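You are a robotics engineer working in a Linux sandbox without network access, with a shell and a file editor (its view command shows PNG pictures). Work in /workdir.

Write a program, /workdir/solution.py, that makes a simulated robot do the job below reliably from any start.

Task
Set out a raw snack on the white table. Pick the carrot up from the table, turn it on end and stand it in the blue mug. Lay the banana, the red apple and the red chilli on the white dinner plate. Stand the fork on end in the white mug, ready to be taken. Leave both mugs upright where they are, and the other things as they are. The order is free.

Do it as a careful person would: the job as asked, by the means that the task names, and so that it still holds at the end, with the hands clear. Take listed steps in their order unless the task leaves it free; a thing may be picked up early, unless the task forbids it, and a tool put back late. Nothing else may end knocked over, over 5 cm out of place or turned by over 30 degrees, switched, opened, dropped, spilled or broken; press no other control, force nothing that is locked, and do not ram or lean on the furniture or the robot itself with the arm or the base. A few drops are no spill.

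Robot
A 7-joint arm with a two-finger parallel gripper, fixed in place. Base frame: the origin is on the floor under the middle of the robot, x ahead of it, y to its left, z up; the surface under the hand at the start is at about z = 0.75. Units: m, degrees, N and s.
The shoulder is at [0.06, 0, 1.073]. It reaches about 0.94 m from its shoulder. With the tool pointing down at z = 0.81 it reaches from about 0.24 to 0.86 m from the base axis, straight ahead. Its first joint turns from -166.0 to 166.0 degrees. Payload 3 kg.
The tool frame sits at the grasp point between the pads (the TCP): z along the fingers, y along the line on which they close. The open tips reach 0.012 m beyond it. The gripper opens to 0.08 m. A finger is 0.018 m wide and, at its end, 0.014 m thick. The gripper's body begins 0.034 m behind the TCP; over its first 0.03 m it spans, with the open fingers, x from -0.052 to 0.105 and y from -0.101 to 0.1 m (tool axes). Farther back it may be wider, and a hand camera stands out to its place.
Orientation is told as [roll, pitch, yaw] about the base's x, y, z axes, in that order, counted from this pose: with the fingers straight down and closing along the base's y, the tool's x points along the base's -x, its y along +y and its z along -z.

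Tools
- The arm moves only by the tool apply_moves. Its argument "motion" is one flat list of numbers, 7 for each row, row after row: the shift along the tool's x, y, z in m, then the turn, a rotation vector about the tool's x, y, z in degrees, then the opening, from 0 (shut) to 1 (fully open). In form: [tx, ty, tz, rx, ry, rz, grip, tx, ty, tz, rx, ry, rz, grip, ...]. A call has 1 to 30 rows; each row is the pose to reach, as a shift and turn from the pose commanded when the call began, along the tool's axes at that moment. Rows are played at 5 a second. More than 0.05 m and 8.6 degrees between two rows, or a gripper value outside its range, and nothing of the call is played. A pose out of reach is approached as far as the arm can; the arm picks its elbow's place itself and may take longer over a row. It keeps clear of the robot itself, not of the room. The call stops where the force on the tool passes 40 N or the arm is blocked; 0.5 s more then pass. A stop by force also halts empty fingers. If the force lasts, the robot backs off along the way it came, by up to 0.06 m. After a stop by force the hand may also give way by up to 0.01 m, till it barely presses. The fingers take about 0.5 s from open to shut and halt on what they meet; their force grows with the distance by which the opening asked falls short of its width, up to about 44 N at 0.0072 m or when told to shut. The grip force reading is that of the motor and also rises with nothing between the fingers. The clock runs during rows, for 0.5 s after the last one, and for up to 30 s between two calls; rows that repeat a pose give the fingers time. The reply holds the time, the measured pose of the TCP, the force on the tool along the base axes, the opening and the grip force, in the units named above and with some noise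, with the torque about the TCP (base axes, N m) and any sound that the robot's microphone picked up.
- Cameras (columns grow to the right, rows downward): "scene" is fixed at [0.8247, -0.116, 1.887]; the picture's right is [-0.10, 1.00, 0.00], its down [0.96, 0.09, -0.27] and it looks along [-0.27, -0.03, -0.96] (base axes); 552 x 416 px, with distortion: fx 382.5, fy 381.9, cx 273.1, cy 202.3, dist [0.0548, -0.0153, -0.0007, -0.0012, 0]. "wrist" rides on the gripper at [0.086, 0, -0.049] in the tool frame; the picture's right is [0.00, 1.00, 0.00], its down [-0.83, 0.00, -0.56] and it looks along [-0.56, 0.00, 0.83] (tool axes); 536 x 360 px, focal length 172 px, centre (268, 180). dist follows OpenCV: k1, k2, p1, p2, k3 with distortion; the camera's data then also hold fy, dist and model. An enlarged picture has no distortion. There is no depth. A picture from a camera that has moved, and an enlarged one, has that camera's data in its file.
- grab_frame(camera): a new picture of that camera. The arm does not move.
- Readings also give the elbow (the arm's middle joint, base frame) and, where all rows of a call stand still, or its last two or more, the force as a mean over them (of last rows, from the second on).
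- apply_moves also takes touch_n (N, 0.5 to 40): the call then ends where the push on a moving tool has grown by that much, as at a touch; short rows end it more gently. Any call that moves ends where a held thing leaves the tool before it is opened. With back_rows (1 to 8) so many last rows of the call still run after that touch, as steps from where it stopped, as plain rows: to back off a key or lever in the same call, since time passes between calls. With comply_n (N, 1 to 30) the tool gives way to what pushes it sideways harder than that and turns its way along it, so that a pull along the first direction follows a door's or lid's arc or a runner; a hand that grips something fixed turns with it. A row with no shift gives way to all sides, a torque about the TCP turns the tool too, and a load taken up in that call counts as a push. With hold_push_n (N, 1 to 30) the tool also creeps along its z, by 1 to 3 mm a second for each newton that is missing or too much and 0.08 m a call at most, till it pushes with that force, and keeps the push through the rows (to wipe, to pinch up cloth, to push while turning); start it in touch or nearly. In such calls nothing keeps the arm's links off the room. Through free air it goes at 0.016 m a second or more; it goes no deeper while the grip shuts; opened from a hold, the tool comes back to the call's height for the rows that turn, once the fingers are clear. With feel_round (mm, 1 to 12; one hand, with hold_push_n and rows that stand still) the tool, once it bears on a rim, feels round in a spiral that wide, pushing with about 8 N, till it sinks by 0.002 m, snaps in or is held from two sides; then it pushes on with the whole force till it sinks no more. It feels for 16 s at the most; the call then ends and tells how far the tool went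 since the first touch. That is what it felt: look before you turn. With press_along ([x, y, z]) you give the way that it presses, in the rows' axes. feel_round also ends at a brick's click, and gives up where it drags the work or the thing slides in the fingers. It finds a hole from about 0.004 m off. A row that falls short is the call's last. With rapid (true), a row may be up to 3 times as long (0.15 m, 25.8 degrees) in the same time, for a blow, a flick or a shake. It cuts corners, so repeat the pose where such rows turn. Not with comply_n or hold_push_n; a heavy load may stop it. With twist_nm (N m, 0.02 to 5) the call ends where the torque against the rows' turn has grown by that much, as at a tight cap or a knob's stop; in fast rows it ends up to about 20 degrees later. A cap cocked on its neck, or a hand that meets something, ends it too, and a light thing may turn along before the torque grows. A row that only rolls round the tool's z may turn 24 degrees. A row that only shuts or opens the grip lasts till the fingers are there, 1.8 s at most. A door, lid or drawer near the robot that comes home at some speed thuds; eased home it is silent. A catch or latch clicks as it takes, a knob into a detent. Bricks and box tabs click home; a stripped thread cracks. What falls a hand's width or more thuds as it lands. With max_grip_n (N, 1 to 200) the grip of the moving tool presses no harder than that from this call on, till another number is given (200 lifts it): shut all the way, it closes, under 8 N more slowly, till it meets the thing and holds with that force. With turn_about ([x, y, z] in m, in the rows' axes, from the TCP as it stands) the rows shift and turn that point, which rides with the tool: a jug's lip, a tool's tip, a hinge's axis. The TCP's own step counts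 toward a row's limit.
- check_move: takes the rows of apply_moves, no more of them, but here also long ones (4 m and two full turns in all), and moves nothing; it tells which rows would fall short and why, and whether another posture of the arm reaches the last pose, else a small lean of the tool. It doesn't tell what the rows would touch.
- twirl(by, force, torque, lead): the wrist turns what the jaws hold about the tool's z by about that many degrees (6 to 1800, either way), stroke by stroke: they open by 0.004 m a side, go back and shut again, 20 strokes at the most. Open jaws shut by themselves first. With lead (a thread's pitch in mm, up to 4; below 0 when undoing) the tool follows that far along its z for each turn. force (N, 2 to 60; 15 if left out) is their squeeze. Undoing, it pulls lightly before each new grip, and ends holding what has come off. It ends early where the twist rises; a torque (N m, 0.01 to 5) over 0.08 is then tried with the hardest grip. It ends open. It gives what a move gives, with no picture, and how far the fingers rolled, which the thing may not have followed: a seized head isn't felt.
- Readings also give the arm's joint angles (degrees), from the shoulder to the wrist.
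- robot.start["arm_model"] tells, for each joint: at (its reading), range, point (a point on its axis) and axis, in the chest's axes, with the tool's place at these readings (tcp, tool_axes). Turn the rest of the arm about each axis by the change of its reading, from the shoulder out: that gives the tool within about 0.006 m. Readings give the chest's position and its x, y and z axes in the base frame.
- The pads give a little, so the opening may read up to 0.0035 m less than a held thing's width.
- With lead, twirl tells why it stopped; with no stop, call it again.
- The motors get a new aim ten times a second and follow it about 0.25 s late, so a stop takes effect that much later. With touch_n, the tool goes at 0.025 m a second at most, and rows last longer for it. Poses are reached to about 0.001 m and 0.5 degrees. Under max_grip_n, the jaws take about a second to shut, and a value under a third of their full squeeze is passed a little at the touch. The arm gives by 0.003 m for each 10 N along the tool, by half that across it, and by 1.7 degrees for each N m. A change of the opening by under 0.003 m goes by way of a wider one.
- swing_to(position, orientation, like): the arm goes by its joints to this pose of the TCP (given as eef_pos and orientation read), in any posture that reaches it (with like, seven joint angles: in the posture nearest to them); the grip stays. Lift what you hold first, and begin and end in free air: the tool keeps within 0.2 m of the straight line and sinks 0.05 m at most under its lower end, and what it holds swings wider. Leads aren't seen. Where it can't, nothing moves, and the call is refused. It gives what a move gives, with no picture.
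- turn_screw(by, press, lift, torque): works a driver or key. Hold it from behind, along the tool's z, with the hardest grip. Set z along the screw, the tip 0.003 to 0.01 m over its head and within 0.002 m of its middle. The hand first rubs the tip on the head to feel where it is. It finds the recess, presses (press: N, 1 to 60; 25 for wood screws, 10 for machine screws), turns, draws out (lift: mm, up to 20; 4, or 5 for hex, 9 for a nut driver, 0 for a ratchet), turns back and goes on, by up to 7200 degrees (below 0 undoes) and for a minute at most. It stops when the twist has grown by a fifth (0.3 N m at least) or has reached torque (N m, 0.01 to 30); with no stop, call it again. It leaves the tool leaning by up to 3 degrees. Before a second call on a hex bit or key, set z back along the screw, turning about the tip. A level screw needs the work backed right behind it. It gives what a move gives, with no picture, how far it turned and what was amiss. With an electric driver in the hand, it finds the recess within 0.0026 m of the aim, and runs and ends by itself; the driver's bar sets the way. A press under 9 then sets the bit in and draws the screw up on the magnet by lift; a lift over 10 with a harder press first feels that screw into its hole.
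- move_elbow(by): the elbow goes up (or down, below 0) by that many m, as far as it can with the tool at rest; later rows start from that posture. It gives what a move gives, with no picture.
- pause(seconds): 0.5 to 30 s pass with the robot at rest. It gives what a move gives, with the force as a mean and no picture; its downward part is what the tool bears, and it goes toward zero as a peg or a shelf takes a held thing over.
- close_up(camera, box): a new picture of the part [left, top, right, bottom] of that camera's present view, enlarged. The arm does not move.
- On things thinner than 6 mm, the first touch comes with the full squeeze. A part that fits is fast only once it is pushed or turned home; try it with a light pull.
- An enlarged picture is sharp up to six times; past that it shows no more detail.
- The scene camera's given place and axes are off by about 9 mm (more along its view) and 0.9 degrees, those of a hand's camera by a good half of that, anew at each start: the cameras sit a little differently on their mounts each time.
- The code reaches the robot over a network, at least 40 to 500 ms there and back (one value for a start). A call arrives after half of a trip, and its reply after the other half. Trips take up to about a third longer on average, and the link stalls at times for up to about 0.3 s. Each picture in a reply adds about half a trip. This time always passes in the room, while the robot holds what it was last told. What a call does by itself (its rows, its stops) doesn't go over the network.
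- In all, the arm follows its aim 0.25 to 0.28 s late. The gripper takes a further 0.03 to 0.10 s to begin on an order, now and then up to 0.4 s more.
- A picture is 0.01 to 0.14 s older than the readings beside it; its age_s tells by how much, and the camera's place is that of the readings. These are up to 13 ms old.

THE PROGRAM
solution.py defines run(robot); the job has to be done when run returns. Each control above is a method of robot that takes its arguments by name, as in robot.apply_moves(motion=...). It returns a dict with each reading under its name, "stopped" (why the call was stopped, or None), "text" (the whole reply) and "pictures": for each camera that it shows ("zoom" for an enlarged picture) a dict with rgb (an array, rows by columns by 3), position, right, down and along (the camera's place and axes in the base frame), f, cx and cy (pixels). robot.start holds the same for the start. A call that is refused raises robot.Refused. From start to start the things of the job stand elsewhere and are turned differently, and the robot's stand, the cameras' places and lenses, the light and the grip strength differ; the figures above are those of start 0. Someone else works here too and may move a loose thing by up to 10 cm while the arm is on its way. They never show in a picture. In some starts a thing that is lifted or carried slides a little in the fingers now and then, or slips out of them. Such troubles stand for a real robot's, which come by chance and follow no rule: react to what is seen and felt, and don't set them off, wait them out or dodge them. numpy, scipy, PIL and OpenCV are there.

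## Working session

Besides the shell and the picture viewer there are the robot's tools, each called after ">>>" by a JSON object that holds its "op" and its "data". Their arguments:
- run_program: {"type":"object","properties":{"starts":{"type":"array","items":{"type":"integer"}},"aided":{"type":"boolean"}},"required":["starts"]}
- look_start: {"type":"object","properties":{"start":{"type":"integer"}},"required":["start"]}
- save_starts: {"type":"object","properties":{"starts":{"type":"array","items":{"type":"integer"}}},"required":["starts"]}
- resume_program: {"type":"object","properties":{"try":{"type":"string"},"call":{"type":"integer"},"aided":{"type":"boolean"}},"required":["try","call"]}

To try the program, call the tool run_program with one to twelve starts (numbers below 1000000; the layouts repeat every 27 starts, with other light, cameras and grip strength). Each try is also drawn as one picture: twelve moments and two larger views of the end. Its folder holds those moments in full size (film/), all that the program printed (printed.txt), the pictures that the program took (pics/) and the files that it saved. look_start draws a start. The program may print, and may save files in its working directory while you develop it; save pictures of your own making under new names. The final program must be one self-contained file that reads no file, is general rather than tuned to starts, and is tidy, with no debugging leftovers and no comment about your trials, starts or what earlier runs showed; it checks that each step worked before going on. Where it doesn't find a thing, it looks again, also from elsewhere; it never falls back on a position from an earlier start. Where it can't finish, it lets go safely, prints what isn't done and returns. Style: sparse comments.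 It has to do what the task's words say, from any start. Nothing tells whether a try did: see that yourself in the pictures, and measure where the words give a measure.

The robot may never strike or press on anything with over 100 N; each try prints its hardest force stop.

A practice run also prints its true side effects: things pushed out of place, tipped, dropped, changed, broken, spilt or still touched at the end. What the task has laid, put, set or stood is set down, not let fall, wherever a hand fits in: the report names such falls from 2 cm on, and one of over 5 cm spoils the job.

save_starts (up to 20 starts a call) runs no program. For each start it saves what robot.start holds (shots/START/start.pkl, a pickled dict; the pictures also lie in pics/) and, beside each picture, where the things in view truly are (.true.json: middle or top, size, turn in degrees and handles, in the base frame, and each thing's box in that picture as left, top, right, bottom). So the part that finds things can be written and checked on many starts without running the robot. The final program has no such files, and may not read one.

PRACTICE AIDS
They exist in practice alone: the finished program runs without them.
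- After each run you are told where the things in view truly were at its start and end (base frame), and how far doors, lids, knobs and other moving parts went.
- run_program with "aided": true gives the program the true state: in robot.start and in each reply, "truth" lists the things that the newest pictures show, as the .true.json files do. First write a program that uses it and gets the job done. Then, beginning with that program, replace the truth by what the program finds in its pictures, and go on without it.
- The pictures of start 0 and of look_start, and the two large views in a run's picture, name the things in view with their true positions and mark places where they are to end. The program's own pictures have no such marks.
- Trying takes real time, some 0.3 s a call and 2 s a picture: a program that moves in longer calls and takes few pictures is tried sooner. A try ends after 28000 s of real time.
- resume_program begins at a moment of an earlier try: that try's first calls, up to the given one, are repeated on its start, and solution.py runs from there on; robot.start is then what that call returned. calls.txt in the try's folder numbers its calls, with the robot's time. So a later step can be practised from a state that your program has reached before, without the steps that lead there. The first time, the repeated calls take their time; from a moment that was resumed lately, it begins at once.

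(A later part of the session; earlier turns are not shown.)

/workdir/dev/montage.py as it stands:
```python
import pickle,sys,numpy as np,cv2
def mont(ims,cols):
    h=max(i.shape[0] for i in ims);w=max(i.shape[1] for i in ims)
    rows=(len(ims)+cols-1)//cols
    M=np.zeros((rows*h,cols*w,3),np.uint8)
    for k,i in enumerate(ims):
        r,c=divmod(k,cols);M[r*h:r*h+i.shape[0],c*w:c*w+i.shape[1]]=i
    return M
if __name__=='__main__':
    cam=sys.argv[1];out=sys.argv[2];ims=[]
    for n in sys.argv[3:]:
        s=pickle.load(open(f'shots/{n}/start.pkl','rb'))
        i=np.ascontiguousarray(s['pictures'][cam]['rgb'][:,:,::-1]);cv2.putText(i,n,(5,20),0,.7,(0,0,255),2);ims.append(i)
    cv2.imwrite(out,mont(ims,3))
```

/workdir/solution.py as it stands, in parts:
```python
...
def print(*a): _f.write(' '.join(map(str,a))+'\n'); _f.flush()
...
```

```bash
cd /workdir; ls; ls dev; cat dev/p1_kin.py; cat dev/p2_view.py
```

```text
dev
pics
runs
shots
solution.py
start0
view
common.py
montage.py
offs.pkl
p1_kin.py
p2_view.py
p3_find.py
show.py
t_cal.py
t_col.py
t_crop.py
t_f2.py
t_find.py
t_kin.py
t_mount.py
t_pad.py
t_pole.py
t_side.py
t_st.py
x2.py
xlib.py
import cv2
import numpy as np
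from scipy import ndimage
from scipy.optimize import least_squares
from scipy.spatial.transform import Rotation

TABLE = 0.75
UP = np.array([0.0, 0.0, 1.0])
TOOL_DOWN = np.diag([-1.0, 1.0, -1.0])


# ---------------------------------------------------------------- geometry

def unit(v):
    return v / np.maximum(np.linalg.norm(v, axis=-1, keepdims=True), 1e-12)


def turn(axis, degrees):
    """Rotation matrices about one axis, one for each angle."""
    k = np.cross(np.eye(3), unit(np.asarray(axis, float)))
    a = np.radians(degrees)[..., None, None]
    return np.eye(3) + np.sin(a) * k + (1 - np.cos(a)) * (k @ k)


def apply(R, v):
    return (R @ v[..., None])[..., 0]


def heading(v):
    return np.degrees(np.arctan2(v[..., 1], v[..., 0]))


def wrap(degrees):
    return (degrees + 180) % 360 - 180


def at_height(xy, z):
    xy = np.asarray(xy, float)[..., :2]
    return np.concatenate([xy, np.broadcast_to(z, xy.shape[:-1])[..., None]], -1)


def combinations(*values):
    return [g.ravel() for g in np.meshgrid(*values, indexing="ij")]


class Kinematics:
    """Batched forward and inverse kinematics from the robot's own arm model."""

    def __init__(self, start):
        model = start["arm_model"]
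        chest, origin = np.array(start["chest axes"]).T, np.array(start["chest position"])
        self.zero = np.array(model["at"])
        self.low, self.high = np.array(model["range"]).T
        self.points = np.array(model["point"]) @ chest.T + origin
        self.axes = unit(np.array(model["axis"]) @ chest.T)
        self.tcp = chest @ model["tcp"] + origin
        self.tool = chest @ np.array(model["tool_axes"]).T
        self.shoulder = self.points[0]

    def forward(self, q):
        """Tool place, tool axes, and a point on each joint axis with its direction."""
        R, t = np.tile(np.eye(3), (len(q), 1, 1)), np.zeros((len(q), 3))
        points, axes = [], []
        for j, (point, axis) in enumerate(zip(self.points, self.axes)):
            points.append(R @ point + t)
            axes.append(R @ axis)
            R = R @ turn(axis, q[:, j] - self.zero[j])
            t = points[-1] - R @ point
        return R @ self.tcp + t, R @ self.tool, np.stack(points, 1), np.stack(axes, 1)

    def refine(self, p, R, q, steps=25, settle=0):
        """Damped least squares; the first `settle` steps also seek an easy, elbow-up posture."""
        q = q.copy()
        middle, half = (self.high + self.low) / 2, (self.high - self.low) / 2
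        for step in range(steps + 1):
            now, axes_now, points, axes = self.forward(q)
            twist = Rotation.from_matrix(R @ axes_now.transpose(0, 2, 1)).as_rotvec()
            error = np.hstack([p - now, 0.2 * twist])
            if step == steps:
                return q, np.linalg.norm(error, axis=1) < 5e-4
            J = np.concatenate([np.cross(axes, now[:, None] - points), 0.2 * axes], 2)
            pull = np.zeros_like(q)
            if step < settle:
                pull = -0.5 * ((q - middle) / half) ** 9
                pull[:, 2] -= 0.3 * np.radians(q[:, 2])
            gram = J.transpose(0, 2, 1) @ J + np.eye(6) * (2e-3 if step < settle / 2 else 5e-5)
            rest = error - np.einsum("nji,nj->ni", J, pull)
            dq = np.degrees(pull + (J @ np.linalg.solve(gram, rest[..., None]))[..., 0])
            dq /= np.maximum(1, np.abs(dq).max(1, keepdims=True) / 25)
            q = np.clip(q + dq, self.low + 2, self.high - 2)

    def seeds(self, p, R, wrist):
        q = np.tile([0.0, 15, 0, 100, wrist, 65, 0], (len(p), 1))
        q[:, 0] = heading(p - 0.2 * R[:, :, 2] - self.shoulder)
        _, axes_now, _, _ = self.forward(q)
        rel = axes_now.transpose(0, 2, 1) @ R
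        roll = np.degrees(np.arctan2(rel[:, 1, 0] - rel[:, 0, 1], rel[:, 0, 0] + rel[:, 1, 1]))
        middle = (self.high[6] + self.low[6]) / 2
        q[:, 6] = middle + wrap(roll - middle)
        return q

    def strain(self, q):
        """Grows near joint limits, at full stretch, and with the elbow or wrist swung far."""
        margin = np.minimum(q - self.low, self.high - q)
        return (np.sum(np.clip(1 - margin / 20, 0, 1) ** 2, 1) * 3 + np.clip((50 - q[:, 3]) / 20, 0, 2) ** 2
                + (q[:, 2] / 70) ** 2 + (q[:, 4] / 140) ** 2 + np.clip((q[:, 5] - 135) / 15, 0, 9) ** 2
                + np.clip((-q[:, 1] - 45) / 20, 0, 9) ** 2)

    def inverse(self, p, R, wrists=(0,)):
        """The easiest posture for each pose, and its strain (infinite where there is none)."""
        best, cost = np.zeros((len(p), 7)), np.full(len(p), np.inf)
        for wrist in wrists:
            q, ok = self.refine(p, R, self.seeds(p, R, wrist), steps=32, settle=20)
            strain = np.where(ok, self.strain(q), np.inf)
            best[strain < cost] = q[strain < cost]
            cost = np.minimum(cost, strain)
        return best, cost


# ---------------------------------------------------------------- pictures

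CAMERA_PLACE = np.array([0.0859, 0.0, -0.0486])
CAMERA_AXES = turn([0, 1, 0], -34.2) @ turn(UP, 90.0)
PADS = np.array([[0.0, -0.0452, 0.003], [0.0, 0.0452, 0.003]])


class Grid:
    """A square of cells on the table; rows run along x and columns along y."""

    def __init__(self, centre, half, step):
        self.centre = np.array(centre[:2], float)
        self.step, self.n = step, int(round(2 * half / step)) + 1
        self.origin = self.centre - step * (self.n - 1) / 2

    def xy(self, cells):
        return self.origin + self.step * np.asarray(cells)

    def cells(self, xy):
        return (np.asarray(xy)[..., :2] - self.origin) / self.step

    def all(self):
        return self.xy(np.stack(np.indices((self.n, self.n)), -1))

    def read(self, image, xy):
        i = np.clip(np.rint(self.cells(xy)).astype(int), 0, self.n - 1)
        return image[i[..., 0], i[..., 1]]


class View:
    """An undistorted picture, balanced so that the table is white, and its camera."""

    def __init__(self, picture, offset=np.zeros(6)):
        self.f, self.middle = picture["f"], np.array([picture["cx"], picture["cy"]]) - 0.5
        given = np.column_stack([picture[k] for k in ("right", "down", "along")])
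        self.given = np.array(picture["position"], float), Rotation.from_matrix(given).as_matrix()
        self.correct(offset)
        rgb = np.asarray(picture["rgb"], np.float32)
        darkest = rgb.min(2)
        low, high = np.percentile(darkest, [70, 90])
        self.rgb = rgb / np.median(rgb[(darkest >= low) & (darkest <= high)], 0)
        self.usable = np.ones(darkest.shape, np.uint8)

    def correct(self, offset):
        """Shift and turn the camera from its given place, along its own axes."""
        position, axes = self.given
        self.position = position + axes @ offset[:3]
        self.axes = axes @ Rotation.from_rotvec(offset[3:]).as_matrix()

    def tool(self):
        """The tool's pose when this picture of the hand camera was taken."""
        position, axes = self.given
        R = axes @ CAMERA_AXES.T
        return position - R @ CAMERA_PLACE, R

    def pixels(self, points):
        local = (points - self.position) @ self.axes
        return self.middle + self.f * local[..., :2] / np.maximum(local[..., 2:], 1e-3)

    def rays(self, pixels):
        return at_height((pixels - self.middle) / self.f, 1.0) @ self.axes.T

    def hide(self, points):
        hull = cv2.convexHull(np.clip(self.pixels(points), -5000, 5000).astype(np.int32))
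        cv2.fillConvexPoly(self.usable, hull, 0)

    def flat(self, grid, z, image=None):
        """The picture as cast onto the level plane at height z, and where that is seen."""
        camera = np.array([[self.f, 0, self.middle[0]], [0, self.f, self.middle[1]], [0, 0, 1]])
        plane = np.column_stack([[0, grid.step, 0], [grid.step, 0, 0], at_height(grid.origin, z) - self.position])
        warp, size = camera @ self.axes.T @ plane, (grid.n, grid.n)
        flat = cv2.warpPerspective(self.rgb if image is None else image, warp, size,
                                   flags=cv2.INTER_LINEAR | cv2.WARP_INVERSE_MAP, borderMode=cv2.BORDER_REPLICATE)
        return flat, cv2.warpPerspective(self.usable, warp, size, flags=cv2.WARP_INVERSE_MAP) > 0


def blur(image, sigma):
    return cv2.GaussianBlur(np.asarray(image, np.float32), (0, 0), sigma)


def disc(radius):
    return cv2.getStructuringElement(cv2.MORPH_ELLIPSE, (2 * int(round(radius)) + 1,) * 2)


def grow(mask, radius):
    return cv2.dilate(mask.astype(np.uint8), disc(radius)) > 0


def gradient(image):
    return np.stack([cv2.Sobel(image, cv2.CV_32F, 0, 1), cv2.Sobel(image, cv2.CV_32F, 1, 0)], -1) / 8


def track_features(views, grid, z):
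    """Pixels at which marks of the first view appear in every view, with their weights."""
    flats = [v.flat(grid, z, v.rgb.mean(2)) for v in views]
    images = [np.clip(128 + 220 * (blur(f, 0.8) - blur(f, 12)), 0, 255).astype(np.uint8) for f, _ in flats]
    inside = [~grow(~seen, 8) for _, seen in flats]
    marks = cv2.goodFeaturesToTrack(images[0], 500, 0.002, 6, mask=inside[0].astype(np.uint8), blockSize=7)
    slope = gradient(blur(images[0], 1))
    tensor = ndimage.uniform_filter(slope[..., None] * slope[..., None, :], (15, 15, 1, 1))
    tensor = grid.read(tensor, grid.xy(marks[:, 0, ::-1]))
    tensor /= np.trace(tensor, axis1=1, axis2=2)[:, None, None] + 2
    pixels, valid = [], []
    for view, image, seen in zip(views, images, inside):
        there, ok, _ = cv2.calcOpticalFlowPyrLK(images[0], image, marks, None, winSize=(15, 15), maxLevel=3)
        back, _, _ = cv2.calcOpticalFlowPyrLK(image, images[0], there, None, winSize=(15, 15), maxLevel=3)
        xy = grid.xy(there[:, 0, ::-1])
        valid.append((ok[:, 0] > 0) & (np.linalg.norm(back - marks, axis=2)[:, 0] < 0.7) & grid.read(seen, xy))
        pixels.append(view.pixels(at_height(xy, z)))
    keep = np.sum(valid, 0) >= 3
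    weights = np.linalg.cholesky(tensor + 1e-3 * np.eye(2)).transpose(0, 2, 1) * np.array(valid)[..., None, None]
    return np.array(pixels)[:, keep], weights[:, keep]


def triangulate(views, pixels, weights):
    """Points that fit their rays best, and the weighted level distances that are left."""
    rays = np.array([v.rays(px) for v, px in zip(views, pixels)])
    slopes = rays[..., :2] / rays[..., 2:]
    A = weights @ np.concatenate([np.broadcast_to(np.eye(2), slopes.shape + (2,)), -slopes[..., None]], -1)
    b = apply(A, np.array([v.position for v in views])[:, None])
    points = np.linalg.solve(np.einsum("vnij,vnik->njk", A, A), np.einsum("vnij,vni->nj", A, b)[..., None])[..., 0]
    return points, apply(A, points) - b


def pad_pixels(views):
    """Middles of the two dark pads, which alone stay dark in every view; None if unclear."""
    brightest = np.max([v.rgb.mean(2) for v in views], 0)
    labels, count = ndimage.label(ndimage.binary_opening(brightest < 0.48, disc(3)))
    areas = np.bincount(labels.ravel())[1:]
    if count < 2:
        return None
    largest = np.argsort(-areas)[:2]
    middles = np.array(ndimage.center_of_mass(labels > 0, labels, largest + 1))[:, ::-1]
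    alike = areas[largest[1]] > 0.7 * areas[largest[0]] and abs(middles[0, 1] - middles[1, 1]) < 10
    return middles[np.argsort(middles[:, 0])] if alike else None


def mount_offset(views, centre):
    """How the hand camera truly sits, from views at several turns of the open hand; None if unclear."""
    offset, spread = np.zeros(6), np.array([0.006] * 3 + [0.01] * 3)
    p, R = views[0].tool()
    pads, pads_seen = p + PADS @ R.T, pad_pixels(views)

    def misfit(scaled):
        for view in views:
            view.correct(scaled * spread)
        terms = [triangulate(views, pixels, weights)[1].ravel() / 4e-4, scaled]
        if pads_seen is not None:
            terms += [(views[0].pixels(pads) - pads_seen).ravel()] * 30
        return np.concatenate(terms)

    for scales in ((8, 2), (1, 0.5)):
        pixels, weights = track_features(views, Grid(centre, 0.42, 0.0015), TABLE + 0.02)
        if pixels.shape[1] < 20:
            return None
        for scale in scales:
            offset = least_squares(misfit, offset / spread, loss="cauchy", f_scale=scale).x * spread
    left = np.abs(misfit(offset / spread))
    return offset if np.median(left[left > 0]) < 1.5 else None
```

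```bash
cd /workdir; cat dev/p3_find.py
```

```text
# ---------------------------------------------------------------- finding things

MUG_RADIUS, MUG_BORE, MUG_HEIGHT, MUG_FLOOR = 0.039, 0.034, 0.095, 0.010
PLATE_RADIUS = 0.134
PLATE_PROFILE = ([0.068, 0.084, 0.099, 0.114, 0.134], [0.0065, 0.0155, 0.0215, 0.0235, 0.025])
APPLE_RADIUS, APPLE_HEIGHT = 0.0375, 0.066
# Stations from the tines' points to the handle's end: distance, half width, height as it lies.
FORK = np.array([[0.0, 0.012, 0.027, 0.037, 0.057, 0.077, 0.097, 0.127, 0.157, 0.195],
                 [0.010, 0.011, 0.012, 0.0125, 0.012, 0.005, 0.004, 0.005, 0.006, 0.005],
                 [0.021, 0.011, 0.003, 0.003, 0.010, 0.014, 0.012, 0.008, 0.004, 0.003]])
# Hue range in degrees and least saturation.
TINTS = {"warm": (-25, 26, 0.33), "yellow": (48, 70, 0.26), "brown": (26, 70, 0.15), "blue": (-155, -120, 0.22)}
# Tint, hue range, length range and range of the greatest radius.
PRODUCE = {"banana": ("yellow", (50, 66), (0.12, 0.24), (0.012, 0.026)),
           "carrot": ("warm", (10.5, 23), (0.125, 0.2), (0.011, 0.022)),
           "chilli": ("warm", (-15, 10), (0.055, 0.13), (0.005, 0.014))}


class Thing:
    """A loose thing as a chain of balls."""

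    def __init__(self, name, spine, radii):
        self.name, self.spine, self.radii = name, np.array(spine, float), np.array(radii, float)
        self.centre = np.average(self.spine, 0, self.radii ** 2)

    def posts(self):
        """Upright cylinders (x, y, radius, top) that enclose it."""
        if self.name == "apple":
            x, y, z = self.centre
            return np.array([[x, y, APPLE_RADIUS, z + 0.017], [x, y, 0.03, z + APPLE_HEIGHT / 2]])
        thick = np.minimum(self.radii, 0.003) if self.name == "fork" else self.radii
        return np.column_stack([self.spine[:, :2], self.radii, self.spine[:, 2] + thick])


class Mug:
    def __init__(self, name, xy, handle):
        self.name, self.centre, self.handle = name, at_height(xy, TABLE + MUG_HEIGHT), handle

    def posts(self):
        grip = [[*(self.centre + self.handle * r)[:2], 0.011, TABLE + top]
                for r, top in ((0.047, 0.09), (0.058, 0.088), (0.069, 0.08))]
        return np.array([[*self.centre[:2], MUG_RADIUS + 0.001, self.centre[2]]] + grip)


class Plate:
    name = "plate"

    def __init__(self, xy):
        self.centre = at_height(xy, TABLE + PLATE_PROFILE[1][-1])

    def posts(self):
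        return np.zeros((0, 4))

    def floor(self, points):
        r = np.linalg.norm(points[..., :2] - self.centre[:2], axis=-1)
        return TABLE + np.interp(r, *PLATE_PROFILE, right=0.0)


def tinted(view, tint):
    hue, saturation, value = cv2.split(cv2.cvtColor(blur(view.rgb, 0.6), cv2.COLOR_RGB2HSV))
    if tint == "dark":
        return np.float32(value < 0.28)
    low, high, least = TINTS[tint]
    return np.float32((wrap(hue) > low) & (wrap(hue) < high) & (saturation > least) & (value > 0.2))


def components(mask, least):
    labels, _ = ndimage.label(mask)
    return [labels == k + 1 for k in np.flatnonzero(np.bincount(labels.ravel())[1:] >= least)]


def summit(score, cell):
    """A peak's place between the cells."""
    i, j = np.clip(cell, 1, len(score) - 2)
    lines = score[i - 1:i + 2, j], score[i, j - 1:j + 2]
    return np.array([i, j]) + [np.clip((a - c) / (2 * (a - 2 * b + c) - 1e-9), -1, 1) for a, b, c in lines]


class Sight:
    """What one or more views show of a square of the table."""

    def __init__(self, views, centre, half, step=0.0015):
        self.views, self.grid, self.masks = views, Grid(centre, half, step), {}

    def layers(self, z, tint=None):
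        if tint and tint not in self.masks:
            self.masks[tint] = [tinted(v, tint) for v in self.views]
        images = self.masks[tint] if tint else [None] * len(self.views)
        flats, seen = zip(*[v.flat(self.grid, z, i) for v, i in zip(self.views, images)])
        return np.array(flats), np.array(seen)

    def share(self, z, tint):
        flats, seen = self.layers(z, tint)
        return (flats * seen).sum(0) / np.maximum(seen.sum(0), 1)

    def find(self, name):
        if name == "plate":
            return self.plate()
        if name.endswith("mug"):
            return self.mugs().get(name)
        return {"apple": self.apple, "fork": self.fork}[name]() if name not in PRODUCE else self.produce(name)

    def hue(self, mask, z):
        flats, seen = self.layers(z)
        colour = np.median(flats[seen & mask], 0)
        return wrap(cv2.cvtColor(colour[None, None], cv2.COLOR_RGB2HSV)[0, 0, 0])

    def whole(self, mask, z):
        """Whether a patch lies in full view, not cut off by the edge of what is seen."""
        seen = np.pad(self.layers(z, "warm")[1].any(0)[1:-1, 1:-1], 1)
        return seen[grow(mask, 2)].all()

    def balls(self, z):
        warm = ndimage.binary_fill_holes(self.share(z, "warm") > 0.5)
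        return cv2.morphologyEx(warm.astype(np.uint8), cv2.MORPH_OPEN, disc(0.024 / self.grid.step)) > 0

    def apple(self):
        z = TABLE + APPLE_HEIGHT / 2 + 0.003
        for patch in components(self.balls(z), np.pi * (0.028 / self.grid.step) ** 2):
            radius = self.grid.step * np.sqrt(patch.sum() / np.pi)
            if radius < 0.048 and self.hue(patch, z) < 13 and self.whole(patch, z):
                xy = self.grid.xy(np.argwhere(patch).mean(0))
                return Thing("apple", [at_height(xy, TABLE + APPLE_HEIGHT / 2)], [APPLE_RADIUS])
        return None

    def produce(self, name):
        """The banana, carrot or chilli, its spine running from the thinner end to the thicker."""
        tint, hues, lengths, radii = PRODUCE[name]
        z, step = TABLE + np.mean(radii) - 0.001, self.grid.step
        mask = self.share(z, tint) > 0.5
        if tint == "warm":
            mask &= ~grow(self.balls(z), 0.002 / step)
        mask = ndimage.binary_fill_holes(ndimage.binary_closing(mask, disc(0.002 / step)))
        for patch in sorted(components(mask, 4e-4 / step ** 2), key=np.sum, reverse=True):
            points, depth = self.grid.xy(np.argwhere(patch)), ndimage.distance_transform_edt(patch) * step
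            along = points @ np.linalg.eigh(np.cov(points.T))[1][:, 1]
            if not (lengths[0] < np.ptp(along) < lengths[1] and radii[0] < depth.max() < radii[1]
                    and hues[0] < self.hue(patch, z) < hues[1] and self.whole(patch, z)):
                continue
            along = along if np.median(along) > (along.max() + along.min()) / 2 else -along
            stations = np.linspace(along.min() + 0.003, along.max() - 0.003, int(np.ptp(along) / 0.008))
            spine = np.array([points[np.abs(along - s) < 0.004].mean(0) for s in stations])
            thick = np.maximum(ndimage.map_coordinates(depth, self.grid.cells(spine).T, order=1), 0.003)
            return Thing(name, at_height(spine, TABLE + thick), thick)
        return None

    def edge_field(self, z):
        """Direction of the edges at a height, as doubled angles, whatever their contrast."""
        flats, seen = self.layers(z)
        fields = []
        for flat, inside in zip(flats, seen):
            gx, gy = np.moveaxis(gradient(blur(flat, 0.0011 / self.grid.step)), -1, 0) * 0.001 / self.grid.step
            strength = (gx * gx + gy * gy).sum(2) + 3 * 0.004 ** 2
            fields.append(np.array([(gx * gx - gy * gy).sum(2), 2 * (gx * gy).sum(2)]) / strength * ~grow(~inside, 2))
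        return np.float32(np.sum(fields, 0) / max(seen.sum(0).max(), 1))

    def rings(self, field, radius, width):
        """Places where the edges run round a circle of this radius, best first, with their scores."""
        ring = Grid([0, 0], self.grid.step * int((radius + 3 * width) / self.grid.step), self.grid.step).all()
        weight = np.exp(-0.5 * ((np.linalg.norm(ring, axis=-1) - radius) / width) ** 2)
        angle = 2 * np.radians(heading(ring))
        score = sum(cv2.filter2D(f, -1, np.float32(k * weight / weight.sum()), borderType=cv2.BORDER_CONSTANT)
                    for f, k in zip(field, (np.cos(angle), np.sin(angle))))
        peaks = np.argwhere((score == ndimage.maximum_filter(score, int(0.05 / self.grid.step))) & (score > 0.1))
        return sorted(((score[tuple(c)], self.grid.xy(summit(score, c))) for c in peaks), key=lambda s: -s[0])

    def plate(self):
        z = TABLE + PLATE_PROFILE[1][-1]
        for score, xy in self.rings(self.edge_field(z), PLATE_RADIUS, 0.002)[:1]:
            self.score = score
            return Plate(xy) if score > 0.25 else None

    def mugs(self):
        """Mugs are bright rims of the right size round a plain, darker hollow."""
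        z, found = TABLE + MUG_HEIGHT, {}
        flats, seen = self.layers(z)
        flat = (flats * seen[..., None]).sum(0) / np.maximum(seen.sum(0), 1)[..., None]
        blue = self.share(z - 0.008, "blue")
        spokes = turn(UP, np.arange(0.0, 360, 6))[:, :2, 0]
        self.notes = []
        for score, xy in self.rings(self.edge_field(z), MUG_RADIUS - 0.0025, 0.0022)[:12]:
            def ring(image, *radii):
                return self.grid.read(image, xy + np.multiply.outer(radii, spokes))

            rim, inner = ring(flat, 0.0355, 0.0365, 0.0375).min(2).max(0), ring(flat, 0.031, 0.032).mean((0, 2))
            hollow = ring(flat, 0.01, 0.02, 0.03)
            plain, wall = np.mean(np.ptp(hollow, axis=2) < 0.135), ring(blue, 0.04, 0.043, 0.046).mean()
            handle = self.handle(xy)
            grip = self.grid.read(blue, xy + np.outer([0.048, 0.054, 0.06, 0.066], handle[:2])).mean()
            if plain > 0.45 and wall < 0.6 and score > .35: self.notes.append((xy, score, np.median(rim), np.median(rim - inner), wall, grip))
            if score > 0.45 and np.median(rim) > 0.65 and np.median(rim - inner) > 0.07 and plain > 0.45 and wall < 0.6:
                name = "blue mug" if grip > 0.45 or wall > 0.12 else "white mug"
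                found.setdefault(name, Mug(name, xy, handle))
        return found

    def handle(self, xy):
        """The way that a mug's handle points: two parallel edges running outward."""
        angles = np.arange(0.0, 360, 3)
        out, side = combinations(np.arange(0.046, 0.068, 0.002), [-0.007, -0.006, 0.006, 0.007])
        spots = xy + (turn(UP, angles)[:, :2, :2] @ np.array([out, side])).transpose(0, 2, 1)
        cos, sin = (self.grid.read(f, spots).mean(1) for f in self.edge_field(TABLE + 0.08))
        score = -cos * np.cos(np.radians(2 * angles)) - sin * np.sin(np.radians(2 * angles))
        return turn(UP, angles[ndimage.uniform_filter1d(score, 3, mode="wrap").argmax()])[:, 0]

    def fork_fit(self, grey, places, angles, spacing):
        """How well a wide head and a narrow handle stand out from plain flanks, and end where they should."""
        s = np.arange(-0.018, 0.214, spacing)
        half = np.interp(s, FORK[0], FORK[1])
        sides = [k * half + d for k, d in ((-0.7, 0), (0, 0), (0.7, 0), (-1, -0.004), (1, 0.004), (-1, -0.01), (1, 0.01))]
        local = np.array([[s - FORK[0, -1] / 2, side] for side in sides])
        spots = places[:, None, None] + np.moveaxis(turn(UP, angles)[:, None, :2, :2] @ local, 2, -1)
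        values = self.grid.read(grey, spots)
        inside, near, far = values[:, :3], values[:, 3:5], values[:, 5:]
        contrast = np.minimum(np.abs(inside[:, :, None] - far[:, None]).min(2) / 0.14, 1)
        contrast *= np.clip((inside.min(1, keepdims=True) - 0.2) / 0.2, 0, 1)
        head = contrast[:, :, (s > 0) & (s < 0.062)].mean(2).min(1)
        handle = contrast[:, :, (s > 0.075) & (s < FORK[0, -1])].mean((1, 2))
        beyond = contrast[:, :, (s < 0) | (s > FORK[0, -1])].mean((1, 2))
        rough = np.minimum(np.abs(near - far) / 0.3, 1).mean((1, 2))
        dim = np.clip(0.8 - far.mean((1, 2)), 0, 1)
        return 0.6 * np.minimum(head, handle) + 0.4 * np.maximum(head, handle) - 0.4 * beyond - 0.7 * rough - 2 * dim

    def fork(self):
        flats, seen = self.layers(TABLE + 0.009)
        flat = (flats * seen[..., None]).sum(0) / np.maximum(seen.sum(0), 1)[..., None]
        grey = np.pad(np.where(np.ptp(flat, axis=2) < 0.2, flat.mean(2), 0)[1:-1, 1:-1], 1).astype(np.float32)
        step, stride = self.grid.step, int(round(0.003 / self.grid.step))
        rough, fine = blur(grey, 0.0016 / step), blur(grey, 0.0008 / step)
        around = cv2.morphologyEx(rough, cv2.MORPH_CLOSE, disc(0.012 / step))
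        likely = (around - rough > 0.05) & (around > 0.65) & (rough > 0.25)
        places = self.grid.xy(np.argwhere(likely[::stride, ::stride]) * stride)
        if not len(places):
            return None
        scores = np.array([self.fork_fit(rough, places, np.full(1, a), 0.0116) for a in np.arange(0.0, 360, 4)])
        best, left = [], scores.max(0)
        for _ in range(8):
            k = left.argmax()
            xy, angle = places[k], 4.0 * scores[:, k].argmax()
            left[np.linalg.norm(places - xy, axis=1) < 0.015] = -9
            for reach in (1, 0.5, 0.25):
                along, across, swing = combinations(*[np.linspace(-r, r, 5) * reach for r in (0.012, 0.003, 2.5)])
                tried = xy + np.column_stack([along, across]) @ turn(UP, angle)[:2, :2].T
                fit = self.fork_fit(fine, tried, angle + swing, 0.002)
                xy, angle = tried[fit.argmax()], angle + swing[fit.argmax()]
            best.append((fit.max(), angle, xy))
        score, angle, xy = max(best, key=lambda b: b[0])
        self.score, self.second = score, max([b[0] for b in best if np.linalg.norm(b[2] - xy) > 0.1] + [-1])
        s = np.linspace(0, FORK[0, -1], 27)
        spine = xy + np.outer(s - FORK[0, -1] / 2, turn(UP, angle)[:2, 0])
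        fork = Thing("fork", at_height(spine, TABLE + np.interp(s, FORK[0], FORK[2])), np.interp(s, FORK[0], FORK[1]))
        return fork if score > 0.33 else None

    def clutter(self):
        """Posts that enclose all dark or coloured things; each one's widest level is where the views agree."""
        levels, step, posts = TABLE + np.arange(-0.009, 0.125, 0.005), self.grid.step, []
        for tint in ("dark", "brown", "warm", "blue"):
            agreed, claimed, solid = [], [], []
            for z in levels:
                flats, seen = self.layers(z, tint)
                votes, voters = ((flats > 0.5) & seen).sum(0), seen.sum(0)
                solid.append((votes == voters) & (votes > 0))
                agreed.append(solid[-1] & (voters > 1))
                claimed.append((votes > 0) & (voters > 1))
            agreed, claimed, solid = np.array(agreed), np.array(claimed), np.array(solid)
            core = cv2.morphologyEx(agreed.any(0).astype(np.uint8), cv2.MORPH_OPEN, disc(0.005 / step))
            for patch in components(core, 3e-4 / step ** 2):
                near = grow(patch, 0.01 / step)
                overlap = agreed[:, near].sum(1) / np.maximum(claimed[:, near].sum(1), 1)
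                k = overlap.argmax()
                if k < 2 or overlap[k] < 0.5:
                    continue
                labels, _ = ndimage.label(solid[k])
                outline = np.isin(labels, labels[patch & solid[k]])
                outline = ndimage.binary_fill_holes(cv2.morphologyEx(np.uint8(outline), cv2.MORPH_CLOSE, disc(0.006 / step)))
                depth, widest = ndimage.distance_transform_edt(outline) * step, levels[k] - TABLE
                # A wide dark outline is a vessel's rim; a colour high up belongs to something taller still.
                vessel, tall = tint == "dark" and depth.max() > 0.04, tint == "brown" and widest > 0.055
                top = levels[k] + (0.002 if vessel else 0.06 if tall else min(widest, depth.max()))
                left = depth.copy()
                while left.max() > max(0.004, 0.3 * depth.max()):
                    cell = np.unravel_index(left.argmax(), left.shape)
                    posts.append([*self.grid.xy(cell), depth[cell] + (0.02 if tall else 0.002), top])
                    cv2.circle(left, cell[::-1], int(depth[cell] / step * 0.9), 0, -1)
        return np.array(posts).reshape(-1, 4)
```

```bash
cd /workdir; cat dev/common.py; cat dev/x2.py; cat dev/t_find.py
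```

```text
import pickle,glob,sys,time,json
for _p in sorted(glob.glob('dev/p[1-3]*.py')): exec(open(_p).read())
sys.path.insert(0,'dev')
from montage import mont
def logs():
    for f in sorted(glob.glob('runs/00[45]_start*/log.pkl')+glob.glob('data/*_start*/log.pkl')):
        yield int(f.split('_start')[1].split('/')[0]),pickle.load(open(f,'rb'))
def calviews(L):
    vs=[View(l[1]) for l in L if l[0].startswith('cal')]
    for v in vs:
        v.usable[300:]=0; v.usable[220:,120:230]=0; v.usable[220:,306:416]=0; v.usable[260:,40:230]=0; v.usable[260:,306:496]=0
    return vs
def truth(n): 
    T=json.load(open(f'shots/{n%27}/pics/000_scene.true.json'))['things']; D={}
    for t in T:
        k=t['name']
        if k=='mug': k='white' if 'blue' in D else 'blue'
        D[k]=t
    return D
def u8(im): return np.clip(im[...,::-1]*210,0,255).astype(np.uint8).copy()
def hide_fingers(v,w=.08):
    p,R=v.tool()
    for s in (-1,1):
        v.hide(p+np.array(combinations([-.012,.012],[s*(w/2-.004),s*(w/2+.02)],[.015,-.03])).T@R.T)
    return v
def scans(L,o):
    names=[l[0][:-2] for l in L if l[0].endswith('_0')]
    return {k:[hide_fingers(View(l[1],o)) for l in L if l[0][:-2]==k] for k in names}
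NAMES=['plate','blue mug','white mug','apple','banana','carrot','chilli','fork']
def true_xy(T,name):
    t=T[{'plate':'dinner plate','blue mug':'blue','white mug':'white'}.get(name,name)]; c=np.array(t['centre'][:2])
    if 'mug' in name: c=c-.019*(turn(UP,t['yaw'])[:2,0])
    return c,t
def err(T,name,th):
    if th is None: return 'NONE'
    c,t=true_xy(T,name); x=th.centre[:2]; extra=''
    if name in('fork','carrot'):
        x=(th.spine[0]+th.spine[-1])[:2]/2; d=turn(UP,t['yaw'])[:2,:2]; e=(x-c)@d*1000
        return f"{e[0]:.0f},{e[1]:.0f},{wrap(heading(th.spine[0]-th.spine[-1])-t['yaw']+(180 if name=='carrot' else 0)):.0f}°"
    if 'mug' in name: extra=f",{wrap(heading(th.handle)-t['yaw']):.0f}°"
    return f"{np.linalg.norm(x-c)*1000:.1f}"+extra
def undist(p):
    K=np.array([[p['f'],0,p['cx']-.5],[0,p['fy'],p['cy']-.5],[0,0,1]]); K2=K.copy(); K2[1,1]=p['f']
    return dict(p,rgb=cv2.undistort(p['rgb'],K,np.array(p['dist'],float),None,K2))
def aim(v): return v.position+v.axes[:,2]*(TABLE-v.position[2])/v.axes[2,2]
import pickle,time
MOUNT=np.array([0.086,0,-0.049]); SIGHT=np.array([-np.sin(np.radians(23)),0,np.cos(np.radians(23))]); BOX=[89,0,447,240]
class Arm:
    def __init__(s,robot):
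        s.robot=robot; s.kin=Kinematics(robot.start); s.grip=1.; s.note(robot.start); s.log=[]
    def note(s,r):
        if 'eef_pos' in r:
            s.p=np.array(r['eef_pos']); s.R=Rotation.from_euler('xyz',r['orientation'],degrees=True).as_matrix()@TOOL_DOWN; s.q=np.array(r['joint angles']); s.t=r['time']
        return r
    def go(s,p,R,step=.04,**kw):
        d=s.R.T@(p-s.p); w=Rotation.from_matrix(s.R.T@R).as_rotvec(degrees=True)
        n=int(max(np.linalg.norm(d)/step,np.linalg.norm(w)/8))+1
        rows=[[*(d*k/n),*(w*k/n),s.grip] for k in list(range(1,n+1))+[n,n]]
        r=s.note(s.robot.apply_moves(motion=[float(v) for r in rows for v in r],**kw))
        print('go',s.t,n,((s.p-p)*1000).round(1),np.degrees(Rotation.from_matrix(s.R@R.T).magnitude()).round(2),r['stopped'],s.q)
    def swing(s,p,R,q):
        o=Rotation.from_matrix(R@TOOL_DOWN).as_euler('xyz',degrees=True); t=s.t; dq=np.abs(q-s.q).max()
        try: r=s.note(s.robot.swing_to(position=p.tolist(),orientation=o.tolist(),like=q.tolist()))
        except s.robot.Refused as e: print('refused',e); return
        print('swing',round(s.t-t,1),round(dq),((s.p-p)*1000).round(1),np.degrees(Rotation.from_matrix(s.R@R.T).magnitude()).round(2),r['stopped'],(s.q-q).round(1),q.round())
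    def shot(s,name,cam,box=None):
        r=s.robot.grab_frame(camera=cam) if box is None else s.robot.close_up(camera=cam,box=box)
        s.note(r); s.log.append((name,list(r['pictures'].values())[0],dict(p=s.p,R=s.R,q=s.q,keys=list(r)),r.get('truth')))
    def station(s,xy,offs,height=.36):
        yaw,lean=combinations(np.arange(0,360,30.),[0,12.,24.])
        out=unit(at_height(xy-s.kin.shoulder[:2],0))
        R=turn(np.cross(out,UP),lean)@turn(UP,yaw)@TOOL_DOWN@turn([0,1,0],23.)
        sight=R@SIGHT
        cam=at_height(xy,TABLE)+sight*(height/sight[:,2:])
        cost=lean/10; qs=[]
        for o in offs:
            q,c=s.kin.inverse(cam+o-R@MOUNT,R); cost=cost+c/len(offs); qs.append(q)
        cost+=np.abs(qs[0]-s.q).max(1)/100+np.abs(np.diff(qs,axis=0)).max((0,2))/50
        k=np.argmin(cost); print('station',xy.round(2),yaw[k],lean[k],cost[k].round(2))
        return cam[k],R[k],qs[0][k]
def run(robot):
    a=Arm(robot); T=robot.start['truth']; T={t['name']+str(i):np.array(t['centre'][:2]) for i,t in enumerate(T) if t['name'] in ('carrot','mug','banana','dinner plate','apple','chilli','fork')}
    print(T)
    mid=np.mean(list(T.values()),0); mid*=min(1,.6/np.linalg.norm(mid))
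    out=unit(at_height(mid,0)); side=np.cross(UP,out)
    R=turn(UP,heading(out)+90)@TOOL_DOWN@turn([0,1,0],34.)
    for i,(dy,dt,o) in enumerate([(0,0,(0,0,0)),(-60,0,(.06,.05,0)),(-60,-30,(-.06,.05,0.04)),(60,-30,(0.05,-.07,0)),(60,0,(-.05,-.05,.04))]):
        Ri=turn(UP,float(dy))@R@turn([0,1,0],float(dt)); p=at_height(mid,TABLE+.38)+o-Ri@MOUNT
        q,c=a.kin.inverse(p[None],Ri[None]); a.swing(p,Ri,q[0]); a.shot('cal%d'%i,'wrist')
        if i==0: a.shot('fingers','wrist',[134,180,402,360])
    offs=[np.array([.06*np.cos(t),.06*np.sin(t),0]) for t in np.radians([90,210,330])]
    for name,xy in T.items():
        cam,R,q=a.station(xy,offs)
        for i,o in enumerate(offs):
            if i==0: a.swing(cam+o-R@MOUNT,R,q)
            else: a.go(cam+o-R@MOUNT,R)
            a.shot(name+'_%d'%i,'wrist',BOX)
    az=heading(mid); az=az-80*np.sign(az)
    p=at_height(turn(UP,az)@[.4,0,0],1.15); R=turn(UP,az)@TOOL_DOWN
    q,c=a.kin.inverse(p[None],R[None]); a.swing(p,R,q[0])
    a.shot('scene','scene')
    for i,(u,v) in enumerate([(0,0),(276,0),(0,208),(276,208)]): a.shot('tile%d'%i,'scene',[u,v,u+276,v+208])
    pickle.dump(a.log,open('log.pkl','wb'))
exec(open('dev/common.py').read())
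offs=pickle.load(open('dev/offs.pkl','rb')); np.set_printoptions(precision=2,suppress=True)
from collections import defaultdict
N=defaultdict(list)
def notes(s,T,tag):
    for x in s.notes:
        k=[m for m in ('blue mug','white mug') if np.linalg.norm(true_xy(T,m)[0]-x[0])<.05]; N[tag+(k[0] if k else 'other')].append(x[1:])
def fk(s): return f" ({s.score:.2f}/{s.second:.2f})" if hasattr(s,'second') else ''
for n,L in logs():
    S=scans(L,offs[n]); T=truth(n); keys=list(S); out=[]; t0=time.time()
    for name,k in zip(['carrot','blue mug','banana','plate','apple','chilli','fork','white mug'],keys):
        s=Sight(S[k],true_xy(T,name)[0],.27); th=s.find(name)
        if name in('fork','blue mug','white mug'): out.append(f"{name[:4]} {err(T,name,th)}"+fk(s))
        if 'mug' in name: notes(s,T,'W')
    v=View(undist([l[1] for l in L if l[0]=='scene'][0])); s=Sight([v],aim(v),.7,.002); th=s.fork(); 
    print(n,'W',' | '.join(out),'  S',err(T,'fork',th),fk(s),round(time.time()-t0,1))
for n in range(40):
    v=View(undist(pickle.load(open(f'shots/{n}/start.pkl','rb'))['pictures']['scene'])); T=truth(n); out=[]
    s=Sight([v],aim(v),.7,.002)
    for name in NAMES:
        th=s.find(name)
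        if th is None: out.append(name+' NONE')
        elif np.linalg.norm(th.centre[:2]-true_xy(T,name)[0])>.06: out.append(name+' WRONG')
    notes(s,T,'S'); print(n,*out,fk(s),end=';  ')
for k,v in N.items(): print('\n',k,len(v),np.min(v,0),np.percentile(v,10,axis=0),np.percentile(v,90,axis=0),np.max(v,0),end='')
```

View /workdir/start0/pics/000_scene.png

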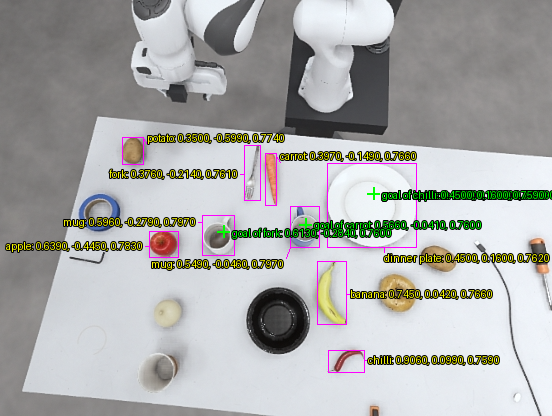

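```bash
cd /workdir; cat shots/0/pics/000_scene.true.json | python3 -c "
import json,sys
d=json.load(sys.stdin); print(d.keys())
for t in d['things']: print(t)
"; ls runs; cat dev/montage.py; cat dev/xlib.py | head -50
```

```text
dict_keys(['time_s', 'things'])
{'name': 'carrot', 'centre': [0.397, -0.149, 0.766], 'size': [0.167, 0.033, 0.032], 'yaw': -167.0, 'tilt': 0, 'foot_top_z': [0.75, 0.782], 'box': [265, 153, 276, 205]}
{'name': 'mug', 'centre': [0.549, -0.046, 0.797], 'size': [0.116, 0.078, 0.095], 'yaw': -164.0, 'tilt': 0, 'foot_top_z': [0.75, 0.845], 'handles': [[0.497, -0.061, 0.805]], 'box': [290, 206, 319, 247]}
{'name': 'banana', 'centre': [0.745, 0.042, 0.766], 'corners': [[0.806, 0.098, 0.768], [0.646, 0.052, 0.766], [0.687, 0.022, 0.764], [0.807, 0.06, 0.763]], 'top_z': 0.785, 'box': [317, 261, 346, 324]}
{'name': 'dinner plate', 'centre': [0.45, 0.16, 0.762], 'size': [0.27, 0.266, 0.025], 'yaw': 0.0, 'tilt': 0, 'foot_top_z': [0.75, 0.775], 'box': [327, 163, 416, 247]}
{'name': 'apple', 'centre': [0.639, -0.445, 0.783], 'size': [0.075, 0.075, 0.065], 'yaw': 43.0, 'tilt': 0, 'foot_top_z': [0.75, 0.815], 'box': [149, 231, 178, 257]}
{'name': 'chilli', 'centre': [0.906, 0.099, 0.759], 'size': [0.11, 0.037, 0.018], 'yaw': -60.0, 'tilt': 1, 'foot_top_z': [0.749, 0.769], 'box': [328, 350, 364, 372]}
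{'name': 'fork', 'centre': [0.376, -0.214, 0.761], 'size': [0.195, 0.025, 0.022], 'yaw': -4.0, 'tilt': 0, 'foot_top_z': [0.75, 0.772], 'handles': [[0.349, -0.212, 0.757]], 'box': [244, 145, 260, 200]}
{'name': 'mug', 'centre': [0.596, -0.279, 0.797], 'size': [0.116, 0.078, 0.095], 'yaw': 163.0, 'tilt': 0, 'foot_top_z': [0.75, 0.845], 'handles': [[0.545, -0.263, 0.805]], 'box': [202, 215, 234, 255]}
{'name': 'potato', 'centre': [0.35, -0.599, 0.774], 'size': [0.085, 0.061, 0.048], 'yaw': 0.0, 'tilt': 0, 'foot_top_z': [0.75, 0.798], 'box': [122, 137, 143, 164]}
003_start0
004_start0
004_start5
005_start10
005_start11
005_start12
005_start14
005_start2
005_start20
005_start23
005_start25
006_start15
import pickle,sys,numpy as np,cv2
def mont(ims,cols):
    h=max(i.shape[0] for i in ims);w=max(i.shape[1] for i in ims)
    rows=(len(ims)+cols-1)//cols
    M=np.zeros((rows*h,cols*w,3),np.uint8)
    for k,i in enumerate(ims):
        r,c=divmod(k,cols);M[r*h:r*h+i.shape[0],c*w:c*w+i.shape[1]]=i
    return M
if __name__=='__main__':
    cam=sys.argv[1];out=sys.argv[2];ims=[]
    for n in sys.argv[3:]:
        s=pickle.load(open(f'shots/{n}/start.pkl','rb'))
        i=np.ascontiguousarray(s['pictures'][cam]['rgb'][:,:,::-1]);cv2.putText(i,n,(5,20),0,.7,(0,0,255),2);ims.append(i)
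    cv2.imwrite(out,mont(ims,3))
import numpy as np, pickle, time, os
from scipy.spatial.transform import Rotation as Rot
R0=np.diag([-1.,1,-1])
def rot_of(o): return Rot.from_euler('xyz',o,degrees=True).as_matrix()@R0
def ori_of(R): return Rot.from_matrix(R@R0.T).as_euler('xyz',degrees=True)
class X:
    def __init__(s,robot): s.r=robot; s.last=robot.start; s.g=1.; s.log=[]
    def pose(s): return np.array(s.last['eef_pos']),rot_of(s.last['orientation'])
    def go(s,p,o=None,g=None,step=.04,**kw):
        if g is not None: s.g=g
        p0,Ra=s.pose(); R=Ra if o is None else (rot_of(o) if np.ndim(o)==1 else o)
        d=Ra.T@(np.array(p)-p0); w=Rot.from_matrix(Ra.T@R).as_rotvec(degrees=True)
        n=int(max(np.linalg.norm(d)/step,np.linalg.norm(w)/8,1))+1
        rows=[[*(d*k/n),*(w*k/n),s.g] for k in range(1,n+1)]
        s.last=s.r.apply_moves(motion=[float(v) for r in rows for v in r],**kw)
        print('go',np.round(p,3),o if o is None or np.ndim(o)==1 else '',n,'->',s.last['time'],s.last['eef_pos'],s.last['orientation'],s.last['joint angles'],s.last['stopped'],list(s.last.get('pictures',{})))
        return s.last
    def shot(s,name,cam,box=None):
        r=s.r.grab_frame(camera=cam) if box is None else s.r.close_up(camera=cam,box=[int(b) for b in box])
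        pic=list(r['pictures'].values())[0]
        s.log.append((name,pic,{k:v for k,v in s.last.items() if k!='pictures'},r.get('truth')))
        return pic
    def save(s): pickle.dump(s.log,open('log.pkl','wb'))
def proj(c,P):
    d=np.array(P)-c['position']; z=d@c['along']
    return np.array([c['cx']+c['f']*(d@c['right'])/z,c['cy']+c['f']*(d@c['down'])/z])
```

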